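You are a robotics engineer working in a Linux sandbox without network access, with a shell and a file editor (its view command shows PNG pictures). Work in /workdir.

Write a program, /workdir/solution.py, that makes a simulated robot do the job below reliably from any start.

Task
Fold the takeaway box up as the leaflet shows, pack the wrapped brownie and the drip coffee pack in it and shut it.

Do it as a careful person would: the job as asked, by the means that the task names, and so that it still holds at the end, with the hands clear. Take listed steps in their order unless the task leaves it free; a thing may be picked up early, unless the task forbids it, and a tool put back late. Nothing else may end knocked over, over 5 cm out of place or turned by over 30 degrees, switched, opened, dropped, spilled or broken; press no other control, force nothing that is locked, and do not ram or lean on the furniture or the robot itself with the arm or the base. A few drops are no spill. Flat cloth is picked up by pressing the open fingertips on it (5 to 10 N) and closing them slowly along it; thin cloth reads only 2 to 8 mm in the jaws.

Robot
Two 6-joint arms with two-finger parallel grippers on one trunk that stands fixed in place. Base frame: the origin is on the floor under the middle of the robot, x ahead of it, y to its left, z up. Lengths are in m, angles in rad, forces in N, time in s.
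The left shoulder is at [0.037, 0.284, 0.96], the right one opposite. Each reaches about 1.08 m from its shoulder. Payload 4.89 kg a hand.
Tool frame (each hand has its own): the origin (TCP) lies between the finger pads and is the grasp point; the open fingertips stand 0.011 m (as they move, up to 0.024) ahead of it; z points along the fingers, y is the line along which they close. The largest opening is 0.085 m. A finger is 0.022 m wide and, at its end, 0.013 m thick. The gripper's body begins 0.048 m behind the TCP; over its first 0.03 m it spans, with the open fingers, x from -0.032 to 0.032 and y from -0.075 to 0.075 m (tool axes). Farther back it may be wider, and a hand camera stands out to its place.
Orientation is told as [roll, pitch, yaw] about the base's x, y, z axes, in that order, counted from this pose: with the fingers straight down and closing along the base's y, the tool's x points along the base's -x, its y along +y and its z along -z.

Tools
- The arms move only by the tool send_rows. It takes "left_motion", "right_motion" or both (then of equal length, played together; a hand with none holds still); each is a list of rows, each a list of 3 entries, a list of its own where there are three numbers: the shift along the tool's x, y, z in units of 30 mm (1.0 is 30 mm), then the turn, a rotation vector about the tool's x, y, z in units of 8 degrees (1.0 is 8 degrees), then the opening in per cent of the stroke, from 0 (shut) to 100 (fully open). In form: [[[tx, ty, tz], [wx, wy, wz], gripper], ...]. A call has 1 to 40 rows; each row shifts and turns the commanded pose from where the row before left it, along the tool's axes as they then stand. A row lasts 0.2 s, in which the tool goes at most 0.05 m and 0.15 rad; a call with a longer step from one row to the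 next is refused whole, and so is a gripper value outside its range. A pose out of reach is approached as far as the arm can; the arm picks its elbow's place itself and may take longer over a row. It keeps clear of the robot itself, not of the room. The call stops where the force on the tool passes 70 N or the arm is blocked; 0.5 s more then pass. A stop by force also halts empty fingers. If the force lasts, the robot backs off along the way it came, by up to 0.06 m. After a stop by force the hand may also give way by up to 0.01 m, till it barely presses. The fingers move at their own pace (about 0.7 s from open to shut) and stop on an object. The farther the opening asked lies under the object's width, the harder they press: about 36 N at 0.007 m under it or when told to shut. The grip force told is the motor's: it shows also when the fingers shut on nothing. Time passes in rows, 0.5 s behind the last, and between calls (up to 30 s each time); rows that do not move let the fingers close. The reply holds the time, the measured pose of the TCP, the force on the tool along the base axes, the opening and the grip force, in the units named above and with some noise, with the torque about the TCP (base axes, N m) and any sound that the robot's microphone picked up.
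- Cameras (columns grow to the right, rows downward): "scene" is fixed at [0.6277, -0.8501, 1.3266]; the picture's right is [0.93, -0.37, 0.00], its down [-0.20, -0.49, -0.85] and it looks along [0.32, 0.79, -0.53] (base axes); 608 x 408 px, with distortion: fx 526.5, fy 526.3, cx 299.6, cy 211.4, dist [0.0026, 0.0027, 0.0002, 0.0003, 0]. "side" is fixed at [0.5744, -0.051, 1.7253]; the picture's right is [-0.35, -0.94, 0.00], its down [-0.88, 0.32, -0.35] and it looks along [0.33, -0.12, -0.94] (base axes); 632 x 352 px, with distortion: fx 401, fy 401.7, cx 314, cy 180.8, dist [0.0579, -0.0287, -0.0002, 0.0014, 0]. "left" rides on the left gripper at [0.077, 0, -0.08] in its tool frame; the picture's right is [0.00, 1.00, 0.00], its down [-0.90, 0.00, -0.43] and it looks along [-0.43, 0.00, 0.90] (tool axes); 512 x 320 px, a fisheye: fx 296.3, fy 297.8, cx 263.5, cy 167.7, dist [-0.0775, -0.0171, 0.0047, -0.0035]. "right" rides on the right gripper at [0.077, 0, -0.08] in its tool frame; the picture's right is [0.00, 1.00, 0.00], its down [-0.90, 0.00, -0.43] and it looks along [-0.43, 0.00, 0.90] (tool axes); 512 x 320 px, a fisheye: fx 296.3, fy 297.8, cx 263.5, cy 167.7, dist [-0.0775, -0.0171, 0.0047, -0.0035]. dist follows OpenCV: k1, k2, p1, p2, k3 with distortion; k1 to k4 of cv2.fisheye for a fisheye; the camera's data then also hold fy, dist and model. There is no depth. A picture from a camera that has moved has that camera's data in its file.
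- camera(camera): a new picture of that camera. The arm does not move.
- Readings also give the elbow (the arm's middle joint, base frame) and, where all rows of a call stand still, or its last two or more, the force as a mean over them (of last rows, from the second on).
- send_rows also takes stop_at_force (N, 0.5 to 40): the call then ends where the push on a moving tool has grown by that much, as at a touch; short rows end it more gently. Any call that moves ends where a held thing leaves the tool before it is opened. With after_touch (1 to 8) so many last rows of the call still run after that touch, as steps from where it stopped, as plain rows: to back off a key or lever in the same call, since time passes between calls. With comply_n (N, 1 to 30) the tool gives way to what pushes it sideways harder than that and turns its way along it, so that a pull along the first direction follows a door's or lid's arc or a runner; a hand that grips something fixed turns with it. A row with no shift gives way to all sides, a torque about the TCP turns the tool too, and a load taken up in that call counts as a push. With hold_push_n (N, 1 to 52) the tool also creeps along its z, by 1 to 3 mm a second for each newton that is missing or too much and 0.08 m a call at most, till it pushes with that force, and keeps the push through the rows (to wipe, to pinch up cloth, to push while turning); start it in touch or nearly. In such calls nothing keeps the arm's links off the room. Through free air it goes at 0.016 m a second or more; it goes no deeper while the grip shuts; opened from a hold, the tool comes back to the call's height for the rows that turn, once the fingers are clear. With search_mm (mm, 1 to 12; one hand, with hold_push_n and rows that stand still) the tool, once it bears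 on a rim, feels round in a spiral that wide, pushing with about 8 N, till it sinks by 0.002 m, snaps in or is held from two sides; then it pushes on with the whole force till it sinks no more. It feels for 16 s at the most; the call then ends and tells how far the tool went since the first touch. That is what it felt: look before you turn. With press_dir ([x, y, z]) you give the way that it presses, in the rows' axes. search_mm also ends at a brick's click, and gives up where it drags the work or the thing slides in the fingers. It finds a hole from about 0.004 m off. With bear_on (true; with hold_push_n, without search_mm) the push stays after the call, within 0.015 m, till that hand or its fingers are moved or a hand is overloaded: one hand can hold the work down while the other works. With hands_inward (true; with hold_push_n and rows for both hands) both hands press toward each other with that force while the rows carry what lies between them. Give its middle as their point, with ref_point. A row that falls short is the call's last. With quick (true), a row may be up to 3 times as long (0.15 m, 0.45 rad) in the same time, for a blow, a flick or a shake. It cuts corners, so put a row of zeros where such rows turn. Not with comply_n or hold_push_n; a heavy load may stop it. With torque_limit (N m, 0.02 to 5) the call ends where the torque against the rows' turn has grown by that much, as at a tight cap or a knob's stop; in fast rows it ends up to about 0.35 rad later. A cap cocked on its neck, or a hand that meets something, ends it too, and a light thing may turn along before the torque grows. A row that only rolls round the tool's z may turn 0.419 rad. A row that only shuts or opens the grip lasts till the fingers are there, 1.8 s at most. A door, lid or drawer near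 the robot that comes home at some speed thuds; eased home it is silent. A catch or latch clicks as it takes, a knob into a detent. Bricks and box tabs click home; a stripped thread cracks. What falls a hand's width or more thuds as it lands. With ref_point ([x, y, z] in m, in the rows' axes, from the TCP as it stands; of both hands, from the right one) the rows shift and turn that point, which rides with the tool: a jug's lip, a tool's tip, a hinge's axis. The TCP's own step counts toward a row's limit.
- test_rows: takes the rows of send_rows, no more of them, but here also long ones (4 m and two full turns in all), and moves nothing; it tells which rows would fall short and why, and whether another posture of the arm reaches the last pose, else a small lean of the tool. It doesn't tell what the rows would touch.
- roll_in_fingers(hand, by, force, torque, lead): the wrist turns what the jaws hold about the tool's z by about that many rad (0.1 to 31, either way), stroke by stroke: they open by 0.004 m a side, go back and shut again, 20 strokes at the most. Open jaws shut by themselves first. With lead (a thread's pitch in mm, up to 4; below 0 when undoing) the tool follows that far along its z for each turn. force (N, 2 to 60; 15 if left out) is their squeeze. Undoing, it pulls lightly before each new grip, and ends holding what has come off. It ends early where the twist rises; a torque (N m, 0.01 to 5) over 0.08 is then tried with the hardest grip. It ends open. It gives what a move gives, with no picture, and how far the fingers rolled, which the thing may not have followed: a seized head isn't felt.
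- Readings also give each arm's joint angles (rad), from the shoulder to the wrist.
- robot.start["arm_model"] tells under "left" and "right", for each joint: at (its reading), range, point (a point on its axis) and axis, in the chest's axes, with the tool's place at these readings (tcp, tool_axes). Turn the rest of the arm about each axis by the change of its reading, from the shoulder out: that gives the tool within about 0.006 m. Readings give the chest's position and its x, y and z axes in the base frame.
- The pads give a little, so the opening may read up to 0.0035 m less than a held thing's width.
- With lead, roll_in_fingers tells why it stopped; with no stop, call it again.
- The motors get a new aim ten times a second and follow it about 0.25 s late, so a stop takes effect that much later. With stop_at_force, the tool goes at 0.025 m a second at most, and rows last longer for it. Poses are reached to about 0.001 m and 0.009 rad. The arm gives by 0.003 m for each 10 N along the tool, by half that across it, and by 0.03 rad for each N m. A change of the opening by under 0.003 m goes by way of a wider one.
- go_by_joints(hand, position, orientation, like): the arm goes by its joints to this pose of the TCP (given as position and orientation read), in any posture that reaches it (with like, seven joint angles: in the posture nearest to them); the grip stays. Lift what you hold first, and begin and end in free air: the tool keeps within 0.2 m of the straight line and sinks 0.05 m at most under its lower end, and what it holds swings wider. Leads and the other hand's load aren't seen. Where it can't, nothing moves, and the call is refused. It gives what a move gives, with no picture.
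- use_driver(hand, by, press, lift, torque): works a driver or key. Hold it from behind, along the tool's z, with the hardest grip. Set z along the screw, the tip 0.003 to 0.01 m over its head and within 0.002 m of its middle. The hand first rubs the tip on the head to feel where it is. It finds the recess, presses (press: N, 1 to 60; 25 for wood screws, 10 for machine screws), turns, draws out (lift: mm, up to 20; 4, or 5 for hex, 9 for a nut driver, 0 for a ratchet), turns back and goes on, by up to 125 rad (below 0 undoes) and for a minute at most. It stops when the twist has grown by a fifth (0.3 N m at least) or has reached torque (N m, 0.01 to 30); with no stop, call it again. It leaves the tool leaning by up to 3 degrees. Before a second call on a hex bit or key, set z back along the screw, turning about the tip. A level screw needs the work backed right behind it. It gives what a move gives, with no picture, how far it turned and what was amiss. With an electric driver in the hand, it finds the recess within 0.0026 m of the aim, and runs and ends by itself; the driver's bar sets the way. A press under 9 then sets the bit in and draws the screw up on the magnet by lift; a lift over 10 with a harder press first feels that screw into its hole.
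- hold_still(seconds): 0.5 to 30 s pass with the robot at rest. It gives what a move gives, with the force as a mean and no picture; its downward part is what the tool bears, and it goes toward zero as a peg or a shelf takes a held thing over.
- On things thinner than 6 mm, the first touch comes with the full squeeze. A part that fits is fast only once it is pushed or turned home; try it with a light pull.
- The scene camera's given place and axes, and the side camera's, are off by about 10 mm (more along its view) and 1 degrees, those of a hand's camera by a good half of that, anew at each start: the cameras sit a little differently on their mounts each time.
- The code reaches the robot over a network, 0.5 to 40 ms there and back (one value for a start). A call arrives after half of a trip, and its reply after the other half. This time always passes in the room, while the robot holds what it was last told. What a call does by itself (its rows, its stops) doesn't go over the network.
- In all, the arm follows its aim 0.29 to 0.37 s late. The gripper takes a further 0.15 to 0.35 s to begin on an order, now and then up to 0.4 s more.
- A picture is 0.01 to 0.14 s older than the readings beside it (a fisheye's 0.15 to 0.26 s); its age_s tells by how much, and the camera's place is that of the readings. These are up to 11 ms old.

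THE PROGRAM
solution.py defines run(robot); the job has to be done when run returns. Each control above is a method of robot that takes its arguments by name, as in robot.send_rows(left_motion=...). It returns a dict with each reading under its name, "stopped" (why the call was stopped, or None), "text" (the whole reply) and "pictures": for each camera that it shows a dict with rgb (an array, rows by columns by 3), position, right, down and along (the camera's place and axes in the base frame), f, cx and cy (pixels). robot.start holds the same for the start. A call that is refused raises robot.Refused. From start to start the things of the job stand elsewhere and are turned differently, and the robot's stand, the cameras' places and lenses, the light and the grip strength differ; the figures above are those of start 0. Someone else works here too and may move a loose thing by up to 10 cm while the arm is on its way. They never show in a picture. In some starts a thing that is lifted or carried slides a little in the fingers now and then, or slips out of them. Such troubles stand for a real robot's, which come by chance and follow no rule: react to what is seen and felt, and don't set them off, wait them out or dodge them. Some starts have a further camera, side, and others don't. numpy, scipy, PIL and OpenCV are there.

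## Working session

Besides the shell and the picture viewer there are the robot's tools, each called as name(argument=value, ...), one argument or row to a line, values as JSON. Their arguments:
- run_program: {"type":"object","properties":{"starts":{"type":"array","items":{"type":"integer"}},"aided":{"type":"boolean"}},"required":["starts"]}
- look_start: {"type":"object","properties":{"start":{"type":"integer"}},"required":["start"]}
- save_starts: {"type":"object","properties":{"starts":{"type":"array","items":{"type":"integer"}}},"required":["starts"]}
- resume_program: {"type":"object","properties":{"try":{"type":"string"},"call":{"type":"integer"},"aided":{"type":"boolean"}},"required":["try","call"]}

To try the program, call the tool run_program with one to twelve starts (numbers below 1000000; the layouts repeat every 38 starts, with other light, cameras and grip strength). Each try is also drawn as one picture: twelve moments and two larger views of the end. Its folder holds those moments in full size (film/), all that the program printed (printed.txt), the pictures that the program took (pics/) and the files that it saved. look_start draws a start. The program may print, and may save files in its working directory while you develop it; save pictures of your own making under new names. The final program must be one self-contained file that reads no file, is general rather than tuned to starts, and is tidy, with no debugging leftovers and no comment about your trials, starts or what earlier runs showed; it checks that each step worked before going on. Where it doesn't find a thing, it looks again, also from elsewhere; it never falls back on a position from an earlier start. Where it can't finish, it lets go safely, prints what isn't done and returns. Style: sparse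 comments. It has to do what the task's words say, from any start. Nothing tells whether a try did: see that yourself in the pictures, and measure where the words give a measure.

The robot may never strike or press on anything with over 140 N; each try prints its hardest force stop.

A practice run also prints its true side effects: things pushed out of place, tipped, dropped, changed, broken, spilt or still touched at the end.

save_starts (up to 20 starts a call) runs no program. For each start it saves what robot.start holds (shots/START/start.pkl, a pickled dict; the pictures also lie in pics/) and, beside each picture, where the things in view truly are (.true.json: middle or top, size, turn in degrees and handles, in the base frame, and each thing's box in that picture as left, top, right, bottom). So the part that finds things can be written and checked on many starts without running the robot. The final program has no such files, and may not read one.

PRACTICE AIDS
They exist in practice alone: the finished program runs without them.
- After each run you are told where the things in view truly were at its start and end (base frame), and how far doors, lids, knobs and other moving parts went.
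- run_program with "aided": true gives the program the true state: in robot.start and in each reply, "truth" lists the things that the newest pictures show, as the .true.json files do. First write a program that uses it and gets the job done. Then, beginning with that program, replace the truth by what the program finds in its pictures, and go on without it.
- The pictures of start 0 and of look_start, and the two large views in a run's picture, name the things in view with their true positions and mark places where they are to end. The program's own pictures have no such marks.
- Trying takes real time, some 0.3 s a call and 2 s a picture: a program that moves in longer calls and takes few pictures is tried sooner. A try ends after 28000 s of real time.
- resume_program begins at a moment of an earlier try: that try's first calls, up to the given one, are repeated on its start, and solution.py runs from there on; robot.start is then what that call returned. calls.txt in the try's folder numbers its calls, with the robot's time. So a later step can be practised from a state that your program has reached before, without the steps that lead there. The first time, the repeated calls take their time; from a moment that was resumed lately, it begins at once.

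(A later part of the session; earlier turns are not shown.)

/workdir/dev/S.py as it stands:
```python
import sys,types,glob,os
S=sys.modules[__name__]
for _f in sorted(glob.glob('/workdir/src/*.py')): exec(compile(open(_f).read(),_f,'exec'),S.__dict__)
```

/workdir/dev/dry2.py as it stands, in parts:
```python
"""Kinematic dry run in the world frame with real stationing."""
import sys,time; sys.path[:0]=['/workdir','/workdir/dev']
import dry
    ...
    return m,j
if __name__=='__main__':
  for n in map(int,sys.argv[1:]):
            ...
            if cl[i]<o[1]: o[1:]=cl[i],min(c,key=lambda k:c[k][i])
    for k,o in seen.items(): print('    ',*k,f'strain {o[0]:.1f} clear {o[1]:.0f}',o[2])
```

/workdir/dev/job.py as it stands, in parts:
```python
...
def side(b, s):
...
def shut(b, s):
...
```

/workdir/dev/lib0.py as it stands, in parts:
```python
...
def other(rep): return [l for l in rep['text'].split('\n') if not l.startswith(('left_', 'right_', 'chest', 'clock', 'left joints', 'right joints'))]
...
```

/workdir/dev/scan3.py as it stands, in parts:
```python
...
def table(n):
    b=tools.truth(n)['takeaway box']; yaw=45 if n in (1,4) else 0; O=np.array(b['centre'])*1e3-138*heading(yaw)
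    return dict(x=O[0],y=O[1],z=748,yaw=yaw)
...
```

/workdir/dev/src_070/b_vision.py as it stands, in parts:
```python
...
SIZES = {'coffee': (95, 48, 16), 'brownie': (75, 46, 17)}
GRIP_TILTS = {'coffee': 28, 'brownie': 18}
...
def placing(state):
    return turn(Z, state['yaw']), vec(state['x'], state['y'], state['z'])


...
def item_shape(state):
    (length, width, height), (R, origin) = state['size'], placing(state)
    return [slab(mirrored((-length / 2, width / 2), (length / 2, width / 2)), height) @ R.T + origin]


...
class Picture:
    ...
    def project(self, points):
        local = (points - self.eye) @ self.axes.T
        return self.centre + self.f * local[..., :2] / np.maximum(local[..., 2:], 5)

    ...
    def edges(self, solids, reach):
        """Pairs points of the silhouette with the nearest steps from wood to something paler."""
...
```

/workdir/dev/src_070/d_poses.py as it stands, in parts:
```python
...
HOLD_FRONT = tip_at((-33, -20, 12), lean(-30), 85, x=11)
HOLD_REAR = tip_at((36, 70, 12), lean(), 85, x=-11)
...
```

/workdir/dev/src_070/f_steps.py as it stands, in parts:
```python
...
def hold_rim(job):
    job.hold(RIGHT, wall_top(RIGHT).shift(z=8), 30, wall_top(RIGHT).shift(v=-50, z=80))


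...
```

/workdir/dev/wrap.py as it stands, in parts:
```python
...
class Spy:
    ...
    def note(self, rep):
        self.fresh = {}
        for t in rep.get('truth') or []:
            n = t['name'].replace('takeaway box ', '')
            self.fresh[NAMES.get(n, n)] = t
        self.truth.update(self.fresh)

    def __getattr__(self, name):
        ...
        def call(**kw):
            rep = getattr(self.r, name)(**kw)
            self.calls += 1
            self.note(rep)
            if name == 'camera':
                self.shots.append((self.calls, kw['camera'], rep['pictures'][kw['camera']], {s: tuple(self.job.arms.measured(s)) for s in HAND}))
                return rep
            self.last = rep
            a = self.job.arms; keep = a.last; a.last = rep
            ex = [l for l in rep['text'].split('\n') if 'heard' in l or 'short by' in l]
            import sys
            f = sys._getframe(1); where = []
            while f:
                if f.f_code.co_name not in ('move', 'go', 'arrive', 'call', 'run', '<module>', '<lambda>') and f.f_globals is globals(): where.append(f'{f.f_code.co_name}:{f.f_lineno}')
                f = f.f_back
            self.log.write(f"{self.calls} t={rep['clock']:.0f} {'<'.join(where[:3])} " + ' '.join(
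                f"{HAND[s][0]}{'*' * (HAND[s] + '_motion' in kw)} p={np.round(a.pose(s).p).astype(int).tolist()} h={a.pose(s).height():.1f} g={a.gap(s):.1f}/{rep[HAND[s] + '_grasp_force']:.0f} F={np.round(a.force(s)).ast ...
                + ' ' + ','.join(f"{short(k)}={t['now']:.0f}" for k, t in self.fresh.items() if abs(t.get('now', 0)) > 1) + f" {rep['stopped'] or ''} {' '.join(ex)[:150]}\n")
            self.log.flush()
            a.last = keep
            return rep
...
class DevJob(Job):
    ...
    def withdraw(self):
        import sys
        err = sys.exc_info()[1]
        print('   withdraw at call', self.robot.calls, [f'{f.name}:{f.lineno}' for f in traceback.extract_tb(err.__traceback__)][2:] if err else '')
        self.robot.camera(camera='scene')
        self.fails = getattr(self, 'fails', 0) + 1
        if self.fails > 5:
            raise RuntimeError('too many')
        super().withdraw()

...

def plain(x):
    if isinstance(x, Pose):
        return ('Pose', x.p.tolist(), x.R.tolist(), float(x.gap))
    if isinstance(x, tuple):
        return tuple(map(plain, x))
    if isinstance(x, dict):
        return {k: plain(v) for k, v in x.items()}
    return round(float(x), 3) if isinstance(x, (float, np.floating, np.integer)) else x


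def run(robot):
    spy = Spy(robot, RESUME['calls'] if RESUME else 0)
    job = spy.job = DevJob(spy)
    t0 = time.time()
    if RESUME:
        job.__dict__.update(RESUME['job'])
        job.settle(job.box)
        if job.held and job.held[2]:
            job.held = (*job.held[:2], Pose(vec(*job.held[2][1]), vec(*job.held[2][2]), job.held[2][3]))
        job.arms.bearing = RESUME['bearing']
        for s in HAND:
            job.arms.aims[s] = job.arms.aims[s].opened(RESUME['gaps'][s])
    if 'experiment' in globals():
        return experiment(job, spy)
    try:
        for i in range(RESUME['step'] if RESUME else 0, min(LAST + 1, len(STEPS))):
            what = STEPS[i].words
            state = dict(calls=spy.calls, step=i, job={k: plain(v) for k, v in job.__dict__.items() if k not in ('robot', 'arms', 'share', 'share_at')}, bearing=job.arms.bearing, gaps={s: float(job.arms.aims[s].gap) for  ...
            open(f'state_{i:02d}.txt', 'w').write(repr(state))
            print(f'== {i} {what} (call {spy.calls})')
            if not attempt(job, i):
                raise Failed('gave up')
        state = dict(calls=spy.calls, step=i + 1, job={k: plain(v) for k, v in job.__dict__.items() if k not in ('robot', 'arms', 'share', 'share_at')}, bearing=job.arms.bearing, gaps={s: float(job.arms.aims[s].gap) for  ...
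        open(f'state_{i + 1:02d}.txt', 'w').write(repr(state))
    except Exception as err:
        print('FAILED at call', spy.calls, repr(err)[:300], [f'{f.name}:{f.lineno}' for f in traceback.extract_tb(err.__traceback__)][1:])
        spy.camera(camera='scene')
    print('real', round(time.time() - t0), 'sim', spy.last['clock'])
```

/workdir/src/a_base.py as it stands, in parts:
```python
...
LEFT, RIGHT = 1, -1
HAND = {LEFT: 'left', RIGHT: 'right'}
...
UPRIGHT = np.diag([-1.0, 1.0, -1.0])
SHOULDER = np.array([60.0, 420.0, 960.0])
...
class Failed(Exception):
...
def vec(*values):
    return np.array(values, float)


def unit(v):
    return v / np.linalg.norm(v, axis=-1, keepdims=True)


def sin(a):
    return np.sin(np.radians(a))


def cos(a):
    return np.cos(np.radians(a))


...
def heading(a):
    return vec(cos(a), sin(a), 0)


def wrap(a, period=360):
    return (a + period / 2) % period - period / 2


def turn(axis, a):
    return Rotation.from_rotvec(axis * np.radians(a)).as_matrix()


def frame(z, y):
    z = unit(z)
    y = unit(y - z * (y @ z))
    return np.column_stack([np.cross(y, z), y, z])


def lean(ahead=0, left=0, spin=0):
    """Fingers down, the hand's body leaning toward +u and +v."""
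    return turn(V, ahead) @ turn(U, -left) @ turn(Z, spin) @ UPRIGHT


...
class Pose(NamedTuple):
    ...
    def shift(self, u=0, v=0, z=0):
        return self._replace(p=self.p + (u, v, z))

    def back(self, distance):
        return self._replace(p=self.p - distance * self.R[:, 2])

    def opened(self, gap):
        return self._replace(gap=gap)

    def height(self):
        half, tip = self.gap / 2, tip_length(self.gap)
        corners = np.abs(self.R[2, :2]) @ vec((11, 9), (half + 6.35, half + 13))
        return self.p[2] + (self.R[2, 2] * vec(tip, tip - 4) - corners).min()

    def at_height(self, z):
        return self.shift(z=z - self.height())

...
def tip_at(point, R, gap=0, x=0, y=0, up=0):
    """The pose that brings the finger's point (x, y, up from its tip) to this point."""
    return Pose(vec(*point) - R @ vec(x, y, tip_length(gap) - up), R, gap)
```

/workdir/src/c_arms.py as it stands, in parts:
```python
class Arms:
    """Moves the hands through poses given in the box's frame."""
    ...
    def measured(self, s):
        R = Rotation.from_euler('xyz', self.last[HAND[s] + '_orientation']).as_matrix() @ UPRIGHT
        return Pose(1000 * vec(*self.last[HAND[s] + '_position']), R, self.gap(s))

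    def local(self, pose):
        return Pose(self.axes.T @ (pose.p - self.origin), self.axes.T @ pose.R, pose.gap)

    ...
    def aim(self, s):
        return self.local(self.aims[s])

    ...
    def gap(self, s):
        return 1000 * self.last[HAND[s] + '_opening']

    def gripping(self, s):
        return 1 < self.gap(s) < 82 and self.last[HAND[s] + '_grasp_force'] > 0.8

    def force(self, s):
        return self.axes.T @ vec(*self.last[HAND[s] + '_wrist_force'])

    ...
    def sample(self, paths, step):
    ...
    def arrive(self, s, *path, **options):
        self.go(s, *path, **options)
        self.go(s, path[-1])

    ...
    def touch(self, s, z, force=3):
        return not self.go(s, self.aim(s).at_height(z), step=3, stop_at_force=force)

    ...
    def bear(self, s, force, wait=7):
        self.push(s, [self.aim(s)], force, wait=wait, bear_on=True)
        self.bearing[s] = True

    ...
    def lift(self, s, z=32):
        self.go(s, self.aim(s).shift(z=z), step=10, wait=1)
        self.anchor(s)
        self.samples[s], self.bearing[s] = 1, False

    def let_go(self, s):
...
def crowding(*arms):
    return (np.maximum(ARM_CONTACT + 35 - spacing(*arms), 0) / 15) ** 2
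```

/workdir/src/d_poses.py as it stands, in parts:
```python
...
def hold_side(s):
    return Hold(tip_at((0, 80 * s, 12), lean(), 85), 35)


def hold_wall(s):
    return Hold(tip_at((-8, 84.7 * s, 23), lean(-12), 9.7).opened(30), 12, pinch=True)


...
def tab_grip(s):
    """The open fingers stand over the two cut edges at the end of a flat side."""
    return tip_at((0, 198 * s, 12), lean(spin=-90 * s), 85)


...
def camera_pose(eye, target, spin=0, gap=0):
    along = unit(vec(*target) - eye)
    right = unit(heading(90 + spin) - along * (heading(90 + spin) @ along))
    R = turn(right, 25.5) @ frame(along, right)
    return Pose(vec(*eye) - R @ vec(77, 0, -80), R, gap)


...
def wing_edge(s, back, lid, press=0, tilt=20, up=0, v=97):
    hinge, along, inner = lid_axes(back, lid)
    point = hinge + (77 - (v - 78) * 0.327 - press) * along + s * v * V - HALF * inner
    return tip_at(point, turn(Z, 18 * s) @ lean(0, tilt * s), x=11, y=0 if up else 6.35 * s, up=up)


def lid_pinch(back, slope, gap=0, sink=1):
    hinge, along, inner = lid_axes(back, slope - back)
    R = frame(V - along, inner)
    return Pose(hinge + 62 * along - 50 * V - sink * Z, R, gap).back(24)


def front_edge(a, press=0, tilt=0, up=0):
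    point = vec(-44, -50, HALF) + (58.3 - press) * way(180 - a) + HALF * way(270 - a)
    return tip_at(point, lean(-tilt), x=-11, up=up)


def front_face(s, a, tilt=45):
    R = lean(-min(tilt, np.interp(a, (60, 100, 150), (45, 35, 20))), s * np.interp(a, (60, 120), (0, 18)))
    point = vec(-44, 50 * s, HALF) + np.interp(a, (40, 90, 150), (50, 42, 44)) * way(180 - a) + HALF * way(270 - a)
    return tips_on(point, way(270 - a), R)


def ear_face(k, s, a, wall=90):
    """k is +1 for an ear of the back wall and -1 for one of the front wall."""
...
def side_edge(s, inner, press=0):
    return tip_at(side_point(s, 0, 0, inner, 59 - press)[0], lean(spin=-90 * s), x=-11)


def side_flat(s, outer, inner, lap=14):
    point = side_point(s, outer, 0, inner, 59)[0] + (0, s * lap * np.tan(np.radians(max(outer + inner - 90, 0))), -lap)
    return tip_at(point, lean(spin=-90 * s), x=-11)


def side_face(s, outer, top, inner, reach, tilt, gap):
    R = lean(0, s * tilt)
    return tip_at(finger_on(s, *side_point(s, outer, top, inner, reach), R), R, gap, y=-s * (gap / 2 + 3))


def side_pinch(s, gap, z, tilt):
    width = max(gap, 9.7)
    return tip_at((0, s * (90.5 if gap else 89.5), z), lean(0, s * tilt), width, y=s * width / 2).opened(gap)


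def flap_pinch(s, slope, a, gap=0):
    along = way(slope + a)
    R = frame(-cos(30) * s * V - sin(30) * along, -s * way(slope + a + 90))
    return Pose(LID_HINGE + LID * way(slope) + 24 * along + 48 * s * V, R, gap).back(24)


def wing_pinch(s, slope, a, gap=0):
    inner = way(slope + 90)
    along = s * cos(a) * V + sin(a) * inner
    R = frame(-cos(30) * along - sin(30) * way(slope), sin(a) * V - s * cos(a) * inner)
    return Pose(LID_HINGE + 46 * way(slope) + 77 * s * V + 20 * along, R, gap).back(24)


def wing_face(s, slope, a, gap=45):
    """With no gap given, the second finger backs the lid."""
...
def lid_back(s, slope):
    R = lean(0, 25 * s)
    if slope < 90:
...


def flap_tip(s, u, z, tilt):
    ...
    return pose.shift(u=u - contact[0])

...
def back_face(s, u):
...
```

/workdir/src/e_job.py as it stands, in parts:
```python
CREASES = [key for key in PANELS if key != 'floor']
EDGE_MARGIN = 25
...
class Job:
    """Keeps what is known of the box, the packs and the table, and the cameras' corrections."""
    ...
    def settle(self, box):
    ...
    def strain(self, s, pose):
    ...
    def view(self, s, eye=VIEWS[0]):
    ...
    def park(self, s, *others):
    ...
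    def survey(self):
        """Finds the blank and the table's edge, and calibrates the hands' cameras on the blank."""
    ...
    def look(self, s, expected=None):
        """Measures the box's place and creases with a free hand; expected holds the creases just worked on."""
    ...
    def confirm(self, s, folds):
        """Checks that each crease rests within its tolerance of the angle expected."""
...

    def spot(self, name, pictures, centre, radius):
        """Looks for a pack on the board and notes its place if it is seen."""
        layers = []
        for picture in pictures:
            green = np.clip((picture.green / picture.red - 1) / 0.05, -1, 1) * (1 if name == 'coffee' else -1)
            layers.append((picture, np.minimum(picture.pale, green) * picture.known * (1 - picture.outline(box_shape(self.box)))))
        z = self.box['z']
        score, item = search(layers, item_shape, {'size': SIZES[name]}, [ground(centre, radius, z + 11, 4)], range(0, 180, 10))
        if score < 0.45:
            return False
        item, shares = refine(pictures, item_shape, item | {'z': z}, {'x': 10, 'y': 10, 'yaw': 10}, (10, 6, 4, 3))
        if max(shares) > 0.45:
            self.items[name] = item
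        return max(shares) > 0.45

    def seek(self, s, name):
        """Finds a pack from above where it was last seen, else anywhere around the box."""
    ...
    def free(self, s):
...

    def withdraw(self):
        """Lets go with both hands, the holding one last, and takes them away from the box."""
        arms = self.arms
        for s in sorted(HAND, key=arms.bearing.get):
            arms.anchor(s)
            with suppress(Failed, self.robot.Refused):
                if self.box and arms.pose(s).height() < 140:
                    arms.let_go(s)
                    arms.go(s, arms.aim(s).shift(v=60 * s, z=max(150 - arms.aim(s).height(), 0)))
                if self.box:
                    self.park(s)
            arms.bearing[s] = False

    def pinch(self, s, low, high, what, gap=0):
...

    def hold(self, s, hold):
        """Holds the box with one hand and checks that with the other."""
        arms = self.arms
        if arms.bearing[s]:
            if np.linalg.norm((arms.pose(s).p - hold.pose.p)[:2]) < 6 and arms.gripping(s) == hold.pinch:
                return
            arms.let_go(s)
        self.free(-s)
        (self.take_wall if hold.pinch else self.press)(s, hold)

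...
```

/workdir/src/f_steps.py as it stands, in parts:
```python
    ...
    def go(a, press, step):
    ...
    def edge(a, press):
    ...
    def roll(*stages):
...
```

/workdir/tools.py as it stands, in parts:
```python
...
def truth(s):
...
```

```bash
cd /workdir; git init -q . 2>/dev/null; rm -rf .git
mv src/g_run.py dev/g_run_old.py
cat > src/g_packs.py <<'E'
def on_board(job, name):
    """A pack's middle and the direction of its length, in the box's frame."""
    item, arms = job.items[name], job.arms
    return arms.axes.T @ (placing(item)[1] - arms.origin), item['yaw'] - job.box['yaw']


def pack_corners(name, middle, yaw):
    return middle + item_shape({'x': 0, 'y': 0, 'z': 0, 'yaw': yaw, 'size': SIZES[name]})[0][:4]


def nearer_hand(job, name):
    return LEFT if (placing(job.items[name])[1] - job.arms.origin) @ heading(job.table['yaw'] + 90) > 0 else RIGHT


def item_grip(name, middle, along):
    """The hand leans back along the pack, so that the pack's far end hangs low under an upright hand."""
    tilt = GRIP_TILTS[name]
    R = frame(along * sin(tilt) - Z * cos(tilt), np.cross(Z, along))
    return tip_at(middle - along * (SIZES[name][0] / 2 - 22), R, 47).at_height(2).opened(75)


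def item_place(s, z, gap):
    return tip_at((0, 14 * s, z), lean(spin=-90 * s), 47).opened(gap)


def best_grip(job, s, name, middle, yaw):
    shoulder = job.arms.axes.T @ (SHOULDER * (1, s, 1) - job.arms.origin)
    grips = [item_grip(name, middle, along) for along in (heading(yaw), -heading(yaw)) if along @ unit(middle - shoulder) > -0.3]
    return min(grips, key=lambda grip: job.strain(s, grip.shift(z=45)) + np.linalg.norm(grip.p - shoulder) / 500)


def best_shove(job, s, name, fault):
    """The start and end of a push along the board after which fault(middle, yaw) is least."""
    (middle, yaw), (axes, origin), options = on_board(job, name), placing(job.table), []
    for bearing, distance in product(range(0, 360, 20), (30, 55, 80, 110)):
        push, goal = heading(bearing), middle + distance * heading(bearing)
        depth, across, _ = ((job.arms.origin + pack_corners(name, goal, yaw) @ job.arms.axes.T - origin) @ axes).T
        cost = fault(goal, yaw) + distance / 100 + max(30 - depth.min(), depth.max() - 415, np.abs(across).max() - 365, 0) / 5
        rear = ((pack_corners(name, middle, yaw) - middle) @ push).min()
        for tilt in (0, 20, 40):
            start = tip_at(middle + (rear - 21 - tilt / 4) * push, turn(Z, wrap(bearing, 180)) @ lean(-tilt), 30).at_height(5)
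            end = start.shift(*(distance + 10) * push)
            nearness = max(190 - abs(start.p[1]), 0) / 10 * (start.p[0] < 200)
            options.append((cost + nearness + tilt / 100 + job.strain(s, start.shift(z=45)) + job.strain(s, end), start, end))
    return min(options, key=lambda option: option[0])[1:]


def shove(job, s, name, fault):
    arms = job.arms
    job.clear_hands()
    job.seek(s, name)
    start, end = best_shove(job, s, name, fault)
    job.park(-s, start, end)
    arms.arrive(s, start.shift(z=100), start.shift(z=24))
    if not arms.touch(s, 5):
        arms.go(s, end, step=5, stop_at_force=6)
    arms.go(s, arms.aim(s).shift(*6 * unit(start.p - end.p)), arms.aim(s).shift(z=100))
    job.seek(s, name)


def pick(job, name):
    """Returns the hand that has the pack."""
    arms = job.arms
    for _ in range(6):
        s = nearer_hand(job, name)
        before, grip = placing(job.items[name])[1], best_grip(job, s, name, *on_board(job, name))
        if job.strain(s, grip.shift(z=25)) > 1:
            shove(job, s, name, lambda middle, yaw: 3 * job.strain(s, best_grip(job, s, name, middle, yaw).shift(z=45)))
            continue
        job.park(-s, grip, item_place(s, 125, 0))
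        arms.arrive(s, *[grip.shift(z=100)] * int(np.linalg.norm(arms.aim(s).p - grip.p) > 90), grip.shift(z=40), wait=1)
        if not job.spot(name, [job.picture(HAND[s])], before, 160):
            arms.go(s, grip.shift(z=100))
            job.seek(s, name)
        elif np.linalg.norm(placing(job.items[name])[1] - before) < 12:
            grip = best_grip(job, s, name, *on_board(job, name))
            arms.go(s, grip.shift(z=25))
            if arms.go(s, grip, step=5, stop_at_force=4) or arms.pose(s).height() < 6:
                arms.grip(s, SIZES[name][1] - 5, 5)
            if arms.gripping(s):
                del job.items[name]
                return s
            break
    raise Failed(f'the {name} could not be picked up')


def packed(job, s, name):
    """Whether the pack's colour shows on the box's floor."""
    arms = job.arms
    arms.go(s, item_place(s, 143, 30), wait=2)
    picture = job.picture(HAND[s])
    job.park(s)
    floor = arms.origin + vec(*product(range(-36, 37, 2), range(-70, 71, 2), [25])) @ arms.axes.T
    hue = sample(picture.green / picture.red, picture.project(floor)[None])
    return np.mean(hue > 1.15 if name == 'coffee' else hue < 0.88 * min(np.median(hue), 1)) > 0.05


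def pack(job, name):
    arms = job.arms
    if name not in job.items and packed(job, RIGHT, name):
        return
    first = nearer_hand(job, name) if name in job.items else LEFT
    if not job.seek(first, name):
        job.park(first)
        if not job.seek(-first, name):
            raise Failed(f'the {name} was not found')
    s = pick(job, name)
    held, arms.carrying = arms.aim(s), s
    over = item_place(s, 125, held.gap)
    beside = over.shift(v=140 * s)
    half_way = Pose((held.p + beside.p) / 2 * (1, 1, 0) + 105 * Z, lean(), held.gap)
    arms.arrive(s, held.shift(z=35), half_way, beside, over, item_place(s, 85, held.gap), step=25)
    if not arms.go(s, item_place(s, 47, held.gap), step=4, stop_at_force=2.5) and arms.pose(s).height() > 70:
        arms.go(s, over, beside, half_way, held.shift(z=35), step=25)
        raise Failed(f'the {name} did not go into the box')
    arms.carrying = None
    arms.grip(s, SIZES[name][1] + 4, 5)
    arms.go(s, arms.aim(s).shift(z=6), step=6)
    arms.grip(s, 30)
    if not packed(job, s, name):
        raise Failed(f'the {name} is not in the box')
    job.look(s)
    job.park(s)


E
cat > src/h_station.py <<'E'
def place_of(box):
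    return vec(box['x'], box['y'], box['yaw'])


def frames_at(job, places):
    """The box's axes and origin at each place (x, y, yaw)."""
    return Rotation.from_rotvec(np.outer(places[:, 2], Z), degrees=True).as_matrix(), places * (1, 1, 0) + job.box['z'] * Z


def arm_at(job, places, s, pose):
    turns, centres = frames_at(job, places)
    return s, centres + turns @ pose.p, turns @ pose.R[:, 2]


def hardship(job, step, places):
    hold, works = arm_at(job, places, -step.s, step.hold.pose), [arm_at(job, places, step.s, pose) for pose in step.poses]
    return np.max([strain(*work, job.table) + crowding(work, hold) for work in works], axis=0) + strain(*hold, job.table)


def intrusion(job, places, name, middle, yaw):
    """How deep a pack lies in the room that the box and the hands still need, with the box at each place."""
    zones = [((-80, -125), (110, 125))] + [((0, -140), (240, 140))] * int(job.box['back'] < 45)
    for s in HAND:
        if job.box['top', s] < 45:
            zones += [((-115, 0), (115, 240 * s)), ((-20, 0), (20, 305 * s))]
    corners, (turns, centres) = job.arms.origin + pack_corners(name, middle, yaw) @ job.arms.axes.T, frames_at(job, places)
    rim = ((np.vstack(np.linspace(corners, np.roll(corners, 1, axis=0), 5)) - centres[:, None]) @ turns)[..., :2]
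    return np.max([np.minimum(rim - np.min(zone, 0), np.max(zone, 0) - rim).min(2).max(1) for zone in zones], axis=0)


def best_place(job, steps):
    """Where the box should go for the first of the steps and as many more as can be, or None if it may stay."""
    (axes, origin), now = placing(job.table), place_of(job.box)

    def unfitness(places):
        yaws = wrap(places[:, 2] - job.table['yaw'])
        margins = (places[:, :2] - origin[:2]) @ axes[:2, 0] - 44 * cos(yaws) - 88 * np.abs(sin(yaws))
        return np.maximum(EDGE_MARGIN - margins, 0) / 10 + np.maximum(np.abs(yaws) - 55, 0) + hardship(job, steps[0], places)

    if job.box['back'] + job.box['lid'] > 100 or (present := unfitness(now[None])[0]) < 1:
        return None
    places = vec(*[(*(origin + axes @ (depth, across, 0))[:2], now[2] + wrap(job.table['yaw'] + yaw - now[2]))
                   for depth, across, yaw in product(range(70, 155, 12), range(-160, 201, 20), range(-50, 41, 6))])
    cost = unfitness(places)
    if present < cost.min() + 0.7:
        return None
    places, cost = places[cost < cost.min() + 0.4], cost[cost < cost.min() + 0.4]
    ease = np.clip(1.3 - vec(*[hardship(job, step, places) for step in steps[:9]]), 0, 1)
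    cost += np.linalg.norm((places - now) / (200, 150, 60), axis=1) - 0.6 * np.minimum.accumulate(ease).sum(0)
    cost += sum(np.maximum(intrusion(job, places, name, *on_board(job, name)) + 10, 0) / 30 for name in job.items)
    return places[cost.argmin()]


def clear_way(job, places):
    for name in list(job.items):
        def depth(middle, yaw):
            return intrusion(job, places, name, middle, yaw).max()

        for _ in range(3):
            if depth(*on_board(job, name)) > 0:
                shove(job, nearer_hand(job, name), name, lambda middle, yaw: max(depth(middle, yaw) + 18, 0) / 4)


def take_tab(job, s):
    """Pinches the end of a flat side by its two cut edges."""
    arms, beyond = job.arms, tab_grip(s).shift(v=28 * s)
    arms.arrive(s, beyond.shift(z=90), beyond.shift(z=15))
    job.look(-s)
    arms.arrive(s, beyond)
    if not arms.touch(s, -5):
        raise Failed('the board was not felt')
    level = arms.pose(s).height()
    arms.go(s, beyond.at_height(level + 1.5), tab_grip(s).at_height(level + 1.5), tab_grip(s).at_height(level + 2.6), step=6)
    job.pinch(s, 74, 82, 'the end of the side', 72)


def carry(job, way):
    """Slides the box through the places, by a locked side wall or by the end of a flat side."""
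    arms, box, handles = job.arms, job.box, []
    for s in HAND:
        walled = box['top', s] > 45
        if walled or box['outer', s] + box['inner', s] < 25:
            pose = hold_wall(s).pose if walled else tab_grip(s)
            twist = abs(wrap(box['yaw'] - job.table['yaw']) - 90 * s) / 60
            cost = strain(*arm_at(job, way, s, pose), job.table).max() + (twist + 2 * (not walled)) - arms.gripping(s)
            handles.append((cost, s, walled, pose))
    if not handles:
        raise Failed('the box offers no grip')
    _, s, walled, pose = min(handles)

    def track(pose):
        return [arms.local(Pose(centre + axes @ pose.p, axes @ pose.R, pose.gap)) for axes, centre in zip(*frames_at(job, way))]

    if walled:
        job.hold(s, hold_wall(s))
    else:
        job.clear_hands()
        job.park(-s, pose)
        take_tab(job, s)
    way = np.linspace(place_of(job.box), way[-1], len(way))
    job.park(-s, *track(pose))
    arms.lift(s, 1.5)
    arms.go(s, *[pose.shift(z=job.level) for pose in track(arms.aim(s))], step=8, wait=1)
    job.settle(job.box | dict(zip(('x', 'y', 'yaw'), way[-1])))
    if walled:
        arms.bear(s, hold_wall(s).force, 3)
    else:
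        arms.let_go(s)
    job.look(-s)


def station(job, steps):
    """Brings the box within reach for the steps, with the packs out of the way."""
    for _ in range(4):
        goal = best_place(job, steps)
        if goal is None:
            return clear_way(job, place_of(job.box)[None])
        way = np.linspace(place_of(job.box), goal, 12)
        clear_way(job, way)
        carry(job, way)
    raise Failed('the box could not be brought within reach')


def prepare(job, steps):
    s, hold = -steps[0].s, steps[0].hold
    for _ in range(4):
        station(job, steps)
        if job.holds(s, hold):
            return
        job.hold(s, hold)
    raise Failed('the box could not be held within reach')


E
cat > src/i_run.py <<'E'
ANY = 180


class Step(NamedTuple):
    """s is the working hand, folds maps creases to their angle and tolerance afterwards,
    hold is what the other hand does meanwhile, and poses are those that are hardest to reach."""
    words: str
    action: object
    s: int
    folds: dict = {}
    hold: Hold = None
    poses: tuple = ()


def both(*key, angle, tolerance):
    return {(*key, s): (angle, tolerance) for s in HAND}


def ear_step(s):
    starts = [ear_face(k, s, -50).shift(9 * k, v * s, z) for k in (1, -1) for v, z in ((60, 60), (35, 0))]
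    return Step(f'fold the {HAND[s]} ears', fold_ears, s, {('ear', k, s): (90, 25) for k in (1, -1)} | {'front': (85, 15)}, hold_side(-s), starts)


def side_steps(s, hold):
    return (Step(f'raise the {HAND[s]} side', raise_side, s, {('outer', s): (50, 18), ('top', s): (5, 40), ('inner', s): (20, 40)},
                 hold, (side_flat(s, 92, 38), side_edge(s, 0).shift(z=120))),
            Step(f'lock the {HAND[s]} side', lock_side, s, {('outer', s): (90, 10), ('top', s): (85, ANY), ('inner', s): (95, ANY)},
                 hold, (side_face(s, 40, 0, 10, 8, 66, 0).shift(v=70 * s, z=70), side_pinch(s, 28, 16, 2))))


def wing_step(s):
    return Step(f'fold the {HAND[s]} wing', fold_wing, s, {'lid': (-52, 25), ('wing', s): (95, 15)},
                hold_wall(-s), (wing_face(s, 44, 28).back(30), wing_pinch(s, 44, 90), wing_pinch(s, 44, 0).shift(-30, 100 * s, 20)))


def free_tray(job, s):
    station(job, CLOSING)
    job.clear_hands()


FOLDING = (
    Step('lift the lid', lift_lid, RIGHT, {'back': (22, 20), 'lid': (40, 18)},
         HOLD_FRONT, (wing_edge(RIGHT, 0, 0, -9).shift(z=30), wing_edge(RIGHT, 30, 30, 0, 35).shift(15, -70, 60))),
    Step('raise the back wall', raise_back, RIGHT, {'back': (80, 18), 'lid': (-40, 25)} | both('ear', 1, angle=-35, tolerance=ANY),
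         HOLD_FRONT, (lid_pinch(20, 60).shift(-20, -130, 20), lid_pinch(75, 48), lid_pinch(75, 48).shift(-10, -90, 10))),
    Step('raise the front wall', raise_front, RIGHT, {'front': (88, 16)} | both('ear', -1, angle=-35, tolerance=ANY),
         HOLD_REAR, (front_edge(0).shift(z=30), front_edge(40))),
    ear_step(LEFT), ear_step(RIGHT),
    Step('square the walls', square_walls, RIGHT, {'front': (90, 10), 'back': (90, 10)}, hold_side(LEFT),
         (*[wing_edge(RIGHT, 78, -45, -20, 35, 16).shift(v=v) for v in (0, -70)],
          front_face(RIGHT, 60, 25).shift(u=-10), front_face(RIGHT, 60, 25).shift(-10, -110, 60))),
    *side_steps(RIGHT, hold_side(LEFT)), *side_steps(LEFT, hold_wall(RIGHT)),
    Step('fold the flap', fold_flap, LEFT, {'lid': (-48, 25), 'flap': (56, 20)}, hold_wall(RIGHT),
         (flap_pinch(LEFT, 45, 0), flap_pinch(LEFT, 47, 0).shift(v=60))),
    wing_step(LEFT), wing_step(RIGHT))
PACKING = (
    Step('set the tray ready', free_tray, RIGHT),
    Step('pack the coffee', lambda job, s: pack(job, 'coffee'), RIGHT),
    Step('pack the brownie', lambda job, s: pack(job, 'brownie'), LEFT))
CLOSING = (
    Step('swing the lid over', swing_lid, RIGHT, {'back': (88, 12), 'lid': (45, 25), 'flap': (56, 25)}, hold_rim(LEFT),
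         [lid_back(RIGHT, 34).shift(12, v, 20) for v in (0, -110)]),
    Step('tuck the flap in', tuck_flap, RIGHT, {'back': (86, 10), 'lid': (94, 12), 'flap': (85, 15)} | both('wing', angle=93, tolerance=15),
         hold_rim(LEFT), (flap_tip(RIGHT, -50, 90, 24),)),
    Step('square the box', square_box, RIGHT, {'back': (90, 5), 'lid': (90, 7), 'flap': (88, 15)},
         hold_rim(LEFT), (back_face(RIGHT, 70).shift(z=50),)))
STEPS = (Step('find the blank', lambda job, s: job.survey(), RIGHT), *FOLDING, *PACKING, *CLOSING)


def do_step(job, index, again):
    step = STEPS[index]
    if again and job.box:
        job.look(step.s, {key: job.box[key] for key in step.folds})
    if step.hold:
        prepare(job, [later for later in STEPS[index:] if later.hold])
    step.action(job, step.s)
    if step.folds:
        job.confirm(step.s, step.folds)


def attempt(job, index):
    for count in range(4):
        try:
            do_step(job, index, count > 0)
            return True
        except (Failed, job.robot.Refused) as trouble:
            print(f'While trying to {STEPS[index].words}: {trouble}')
            job.withdraw()
    return False


def run(robot):
    job = Job(robot)
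    for index in range(len(STEPS)):
        if not attempt(job, index):
            print('Not done: ' + ', '.join(step.words for step in STEPS[index:]))
            return
    job.withdraw()
    print('The box is folded, packed and shut.')
E
python3 - <<'E'
import re
p='/workdir/src/e_job.py'; s=open(p).read()
s=s.replace('''    def withdraw(self):
''','''    def clear_hands(self):
        for s in sorted(HAND, key=self.arms.bearing.get):
            self.free(s)
            self.park(s)

    def withdraw(self):
''')
s=s.replace('''    def hold(self, s, hold):
        """Holds the box with one hand and checks that with the other."""
        arms = self.arms
        if arms.bearing[s]:
            if np.linalg.norm((arms.pose(s).p - hold.pose.p)[:2]) < 6 and arms.gripping(s) == hold.pinch:
                return
            arms.let_go(s)
        self.free(-s)
''','''    def holds(self, s, hold):
        arms = self.arms
        return arms.bearing[s] and arms.gripping(s) == hold.pinch and np.linalg.norm((arms.pose(s).p - hold.pose.p)[:2]) < 8

    def hold(self, s, hold):
        """Holds the box with one hand and checks that with the other."""
        if self.holds(s, hold):
            return
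        if self.arms.bearing[s]:
            self.arms.let_go(s)
        self.free(-s)
''')
open(p,'w').write(s)
p='/workdir/src/f_steps.py'; s=open(p).read()
print(repr(s[-30:]))
E
tail -c 50 src/e_job.py | od -c | tail -3; python3 -c "import sys; print(sys.version)"; cat src/*.py > /tmp/all.py; python3 -m pyflakes /tmp/all.py 2>&1 | head
```

```text
's.lift(-s)\n    job.park(-s)\n\n\n'
0000040           s   e   l   f   .   l   o   o   k   (   -   s   )  \n
0000060  \n  \n
0000062
3.13.15 (main, Aug  5 2026, 12:25:43) [GCC 15.3.0]
python3.13: No module named pyflakes
```

```bash
cd /workdir; python3 - <<'E'
import re
p='/workdir/src/h_station.py'; s=open(p).read()
s=re.sub(r'(?<![a-z_])way(?![a-z_])', 'route', s).replace('out of the route','out of the way')
s=s.replace("places * (1, 1, 0) + job.box['z'] * Z","places * (1, 1, 0) + job.arms.origin * Z")
s=s.replace("*[pose.shift(z=job.level) for pose in track(arms.aim(s))]","*track(arms.aim(s))")
open(p,'w').write(s)
p='/workdir/dev/wrap.py'; s=open(p).read()
s=s.replace('''        if job.held and job.held[2]:
            job.held = (*job.held[:2], Pose(vec(*job.held[2][1]), vec(*job.held[2][2]), job.held[2][3]))
''','')
s=s.replace('''    def withdraw(self):
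        import sys''','''    def spot(self, name, pictures, centre, radius):
        spy = self.robot
        shots = [(n, c, {k: v for k, v in d.items() if k != 'rgb'}, h) for n, c, d, h in spy.shots[-len(pictures):]]
        r = super().spot(name, pictures, centre, radius)
        pickle.dump(dict(shots=shots, mounts=self.mounts, box=self.box, name=name, centre=centre, radius=radius, ok=r, item=self.items.get(name), truth=spy.truth, fresh=list(spy.fresh)), open(f'spot_{spy.calls:04d}_{name}.pkl', 'wb'))
        import sys
        if sys._getframe(1).f_code.co_name != 'look':
            t = [t for k, t in spy.truth.items() if isinstance(k, str) and name in k]
            i = self.items.get(name)
            print(f'#{spy.calls} spot {name} by {sys._getframe(1).f_code.co_name}: {r}', np.round([i['x'] - 1e3 * t[0]['centre'][0], i['y'] - 1e3 * t[0]['centre'][1], wrap(i['yaw'] - t[0]['yaw'], 180)]).astype(int).tolist() if t and i else '')
        return r

    def withdraw(self):
        import sys''')
s=s.replace('''def plain(x):''','''def traced(f):
    def g(job, *a):
        print(f'#{job.robot.calls} {f.__name__}', np.round(a[0][[0, -1]]).astype(int).tolist() if f.__name__ == 'carry' else a[:2])
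        return f(job, *a)
    return g


carry, shove = traced(carry), traced(shove)


def plain(x):''')
open(p,'w').write(s)
E
cat > dev/dry.py <<'E'
"""Kinematic dry run in the world frame with the real steps and stationing."""
import sys,time; sys.path[:0]=['/workdir','/workdir/dev']
import S, tools
from S import *
class Mock:
    class Refused(Exception): pass
    def __init__(m):
        m.P={s:Pose(vec(600,260*s,1050),lean(),85) for s in HAND}; m.log=[]; m.tag=''; m.held={s:False for s in HAND}; m.start=m.rep(); m.t=0; m.calls=0
    def rep(m,stop=None):
        r=dict(stopped=stop,text='click')
        for s,h in HAND.items():
            p=m.P[s]; r.update({h+'_position':p.p/1e3,h+'_orientation':Rotation.from_matrix(p.R@UPRIGHT.T).as_euler('xyz'),h+'_opening':max(p.gap,9.7*m.held[s])/1e3,h+'_wrist_force':[0,0,0],h+'_grasp_force':3*m.held[s]})
        return r
    def hold_still(m,seconds): m.t+=seconds; return m.rep()
    def send_rows(m,left_motion=None,right_motion=None,**kw):
        rows={s:r for s,r in ((1,left_motion),(-1,right_motion)) if r}; m.t+=.6; m.calls+=1
        f=sys._getframe(1)
        while f.f_code.co_name in ('move','go','arrive','touch','grip','lift','push','bear','roll'): f=f.f_back
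        for i in range(len(next(iter(rows.values())))):
            m.t+=.2
            for s,r in rows.items():
                p=m.P[s]; m.P[s]=Pose(p.p+p.R@np.array(r[i][0])*30,p.R@Rotation.from_rotvec(np.array(r[i][1])*np.radians(8)).as_matrix(),r[i][2]*.85)
                if m.P[s].gap>p.gap+3: m.held[s]=False
            m.log.append((m.tag,dict(m.P),tuple(rows),f'{f.f_code.co_name}:{f.f_lineno}'))
        return m.rep()
class DJ(Job):
    def look(j,s,exp=None): j.box|=exp or {}; j.arms.go(s,j.view(s),wait=2); return j.box
    def pinch(j,s,lo,hi,what,gap=0): j.arms.grip(s,gap); j.robot.held[s]=True; j.arms.last=j.robot.rep()
    def picture(j,*a): return None
    def spot(j,*a): return True
def touch(self,s,z,force=3): self.go(s,self.aim(s).at_height(z+6.8 if z!=5 else 5),step=3); return z!=5
Arms.touch=touch
_grip=Arms.grip
def grip(self,s,gap,wait=4):
    _grip(self,s,gap,wait)
    if gap in (43,41) and wait==5: self.robot.held[s]=True; self.last=self.robot.rep()
    return self.gap(s)
Arms.grip=grip
def lift_edge(arms,s,edge,inward,force,angles):
    start=edge(0,-9).shift(z=6); arms.go(s,start.shift(z=110),start.shift(z=30),start,*[edge(a,3) for a in (0,8,20,*angles)],step=15)
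S.lift_edge=lift_edge
def packed(job,s,name): job.arms.go(s,item_place(s,143,30)); job.park(s); return True
S.packed=packed
_shove,_carry=S.shove,S.carry
def shove(job,s,name,fault):
    a,b=best_shove(job,s,name,fault); _shove(job,s,name,fault)
    d=job.arms.axes@(b.p-a.p); d-=10*unit(d); job.items[name]['x']+=d[0]; job.items[name]['y']+=d[1]
    job.notes.append(f"shove {name[:3]} {np.round(d[:2]).astype(int).tolist()}")
def carry(j,route):
    _carry(j,route); ax,o=placing(j.table); j.notes.append(f"{j.robot.tag[:16]}:{np.round((placing(j.box)[1]-o)@ax).astype(int)[:2].tolist()},{j.box['yaw']-j.table['yaw']:.0f}{'W' if any(j.arms.bearing.values()) else 'T'}")
S.shove,S.carry=shove,carry
def skeleton2(s,points,tool):
    base=SHOULDER*(1,s,1); wrist=points-242*tool-base
    bearing=np.arctan2(wrist[...,1],wrist[...,0])+s*np.arcsin(133/np.maximum(np.hypot(wrist[...,0],wrist[...,1]),133))
    side=np.stack([-np.sin(bearing),np.cos(bearing),0*bearing],-1); link=unit(np.cross(tool,side)); inw=-s*side
    end=wrist-99.7*link-133*inw; span=np.linalg.norm(end,axis=-1,keepdims=True); along=(span**2+425**2-392**2)/(2*span)
    elbow=unit(end)*along+np.cross(unit(end),side)*np.sqrt(np.maximum(425**2-along**2,0))
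    segs={'upper':(138*inw,elbow+138*inw,45),'elbow':(elbow-10*inw,elbow+160*inw,60),'fore':(elbow+7*inw,end+7*inw,40),'w1':(end-15*inw,end+133*inw,42),'w2':(end+133*inw-15*link,wrist,42),'hand':(wrist-15*tool,wrist+160*tool,42)}
    return {k:(np.linspace(a,b,9)+base,r) for k,(a,b,r) in segs.items()}
def clearance(L,R):
    return {(a,b):np.linalg.norm(A[:,None]-B[None],axis=-1).min((0,1))-ra-rb for a,(A,ra) in L.items() for b,(B,rb) in R.items() if (a,b)!=('hand','hand')}
def layout(n):
    T=tools.truth(n); b=T['takeaway box']; yaw=45 if n in (1,4) else 0; c=np.array(b['centre'])*1e3
    O=c-138*heading(yaw) if yaw else vec(662 if n in (0,13,16,19,25,31,33) else 612,c[1],748)
    items={k:dict(x=t['centre'][0]*1e3,y=t['centre'][1]*1e3,z=748,yaw=t['yaw'],size=SIZES[k]) for k in SIZES for name,t in T.items() if k in name}
    return dict(x=O[0],y=O[1],z=748,yaw=yaw),dict(x=c[0],y=c[1],z=748,yaw=wrap(b['yaw']+90)),items
def world(n,last=99):
    m=Mock(); j=DJ(m); j.table,b,j.items=layout(n); j.settle(dict.fromkeys(CREASES,0)|b); j.notes=[]
    for s in HAND: m.P[s]=j.arms.aims[s]=(lambda P:Pose(turn(Z,j.table['yaw'])@P.p+j.arms.origin+68*heading(b['yaw']),turn(Z,j.table['yaw'])@P.R,85))(camera_pose(vec(-170,210*s,250),(-40,20*s,0)))
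    j.arms.last=m.rep()
    for i,st in enumerate(STEPS[:last]):
        m.tag=st.words
        try:
            if i: do_step(j,i,False)
        except Failed as e:
            import traceback
            j.notes.append(f'\n   FAILED {st.words}: {e} '+' '.join(f'{f.name}:{f.lineno}' for f in traceback.extract_tb(e.__traceback__)[2:])); break
    return m,j
if __name__=='__main__':
  for n in map(int,sys.argv[1:]):
    t=time.time(); m,j=world(n); L=m.log
    print('start',n,f'{time.time()-t:.0f}s calls {m.calls} sim {m.t:.0f}',' | '.join(j.notes))
    if not L: continue
    W={s:(vec(*[x[1][s].p for x in L]),vec(*[x[1][s].R[:,2] for x in L])) for s in HAND}
    st=np.max([S.strain(s,*W[s],j.table) for s in HAND],0); c=clearance(*[skeleton2(s,*W[s]) for s in HAND]); cl=np.min(list(c.values()),0); seen={}
    for i,x in enumerate(L):
        if st[i]>1.5 or cl[i]<25:
            o=seen.setdefault((x[0],x[3],x[2]),[0,999,None]); o[0]=max(o[0],st[i])
            if cl[i]<o[1]: o[1:]=cl[i],min(c,key=lambda k:c[k][i])
    for k,o in seen.items(): print('    ',*k,f'strain {o[0]:.1f} clear {o[1]:.0f}',o[2])
E
rm dev/dry2.py; grep -h "^table" runs/0[67]*/printed.txt | cut -c1-70; python3 dev/dry.py 2 16 0 1 4 8
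```

```text
table {'x': 660, 'y': 10, 'z': 750, 'yaw': 0} mounts [5.0, 3.5, 1.7, 0
table {'x': 613, 'y': 4, 'z': 749, 'yaw': 0} mounts [-8.8, 3.2, 0.6, -
table {'x': 665, 'y': 10, 'z': 750, 'yaw': 0} mounts [5.2, 3.1, 2.6, 0
table {'x': 616, 'y': -40, 'z': 750, 'yaw': 0} mounts [0.3, -0.8, -6.5
table {'x': 535, 'y': -304, 'z': 749, 'yaw': 46} mounts [-4.0, -1.1, 7
table {'x': 666, 'y': 10, 'z': 750, 'yaw': 0} mounts [5.0, 3.3, 2.3, 0
table {'x': 616, 'y': -40, 'z': 750, 'yaw': 0} mounts [0.2, -0.6, -6.6
table {'x': 613, 'y': 3, 'z': 749, 'yaw': 0} mounts [-8.6, 3.5, -0.2, 
table {'x': 535, 'y': -304, 'z': 748, 'yaw': 46} mounts [-4.1, -1.4, 7
table {'x': 612, 'y': -38, 'z': 748, 'yaw': 0} mounts [-2.5, 0.4, 4.1,
table {'x': 665, 'y': 10, 'z': 750, 'yaw': 0} mounts [5.3, 3.1, 2.3, 0
table {'x': 613, 'y': 3, 'z': 750, 'yaw': 0} mounts [-8.7, 3.7, -0.5, 
start 2 6s calls 312 sim 730 shove cof [30, 0] | raise the back w:[106, 0],-8T | fold the flap:[70, 60],-2W
start 16 7s calls 319 sim 750 shove cof [15, -26] | lift the lid:[94, 0],-14T | fold the flap:[94, 0],10W | fold the right w:[94, 0],-8W | shove bro [-71, 38]
start 0 5s calls 299 sim 708 lift the lid:[82, 20],-8T | fold the flap:[94, 40],10W | fold the right w:[82, 40],-8W
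start 1 10s calls 370 sim 853 shove cof [63, -90] | shove bro [10, 110] | lift the lid:[130, 20],-50T | fold the left ea:[118, -60],10T | fold the right e:[94, 20],-8T | fold the flap:[106, 20],28W | fold the left wi:[118, 0],22W | fold the right w:[106, 60],-26W | shove bro [30, -1]
     lift the lid shove:56 (-1,) strain 1.7 clear 120 ('hand', 'elbow')
     lift the lid shove:57 (-1,) strain 3.0 clear 121 ('hand', 'elbow')
     lift the lid seek:156 (-1,) strain 2.1 clear 123 ('hand', 'elbow')
     pack the brownie pick:71 (1,) strain 1.6 clear 374 ('w2', 'upper')
     pack the brownie pack:112 (1,) strain 2.4 clear 358 ('hand', 'w2')
     swing the lid over press:206 (1,) strain 1.5 clear 367 ('hand', 'w2')
     square the box press:206 (1,) strain 1.5 clear 378 ('hand', 'w2')
start 4 8s calls 337 sim 783 shove cof [-13, -27] | shove bro [23, 50] | lift the lid:[118, 80],-38T | fold the left ea:[82, 80],-8T | fold the flap:[94, 60],16W | fold the right w:[106, 140],-26W
start 8 7s calls 325 sim 781 shove cof [54, -10] | shove bro [96, 53] | lift the lid:[118, -60],-14T | fold the flap:[70, 20],-2W | shove bro [-74, 30]
```

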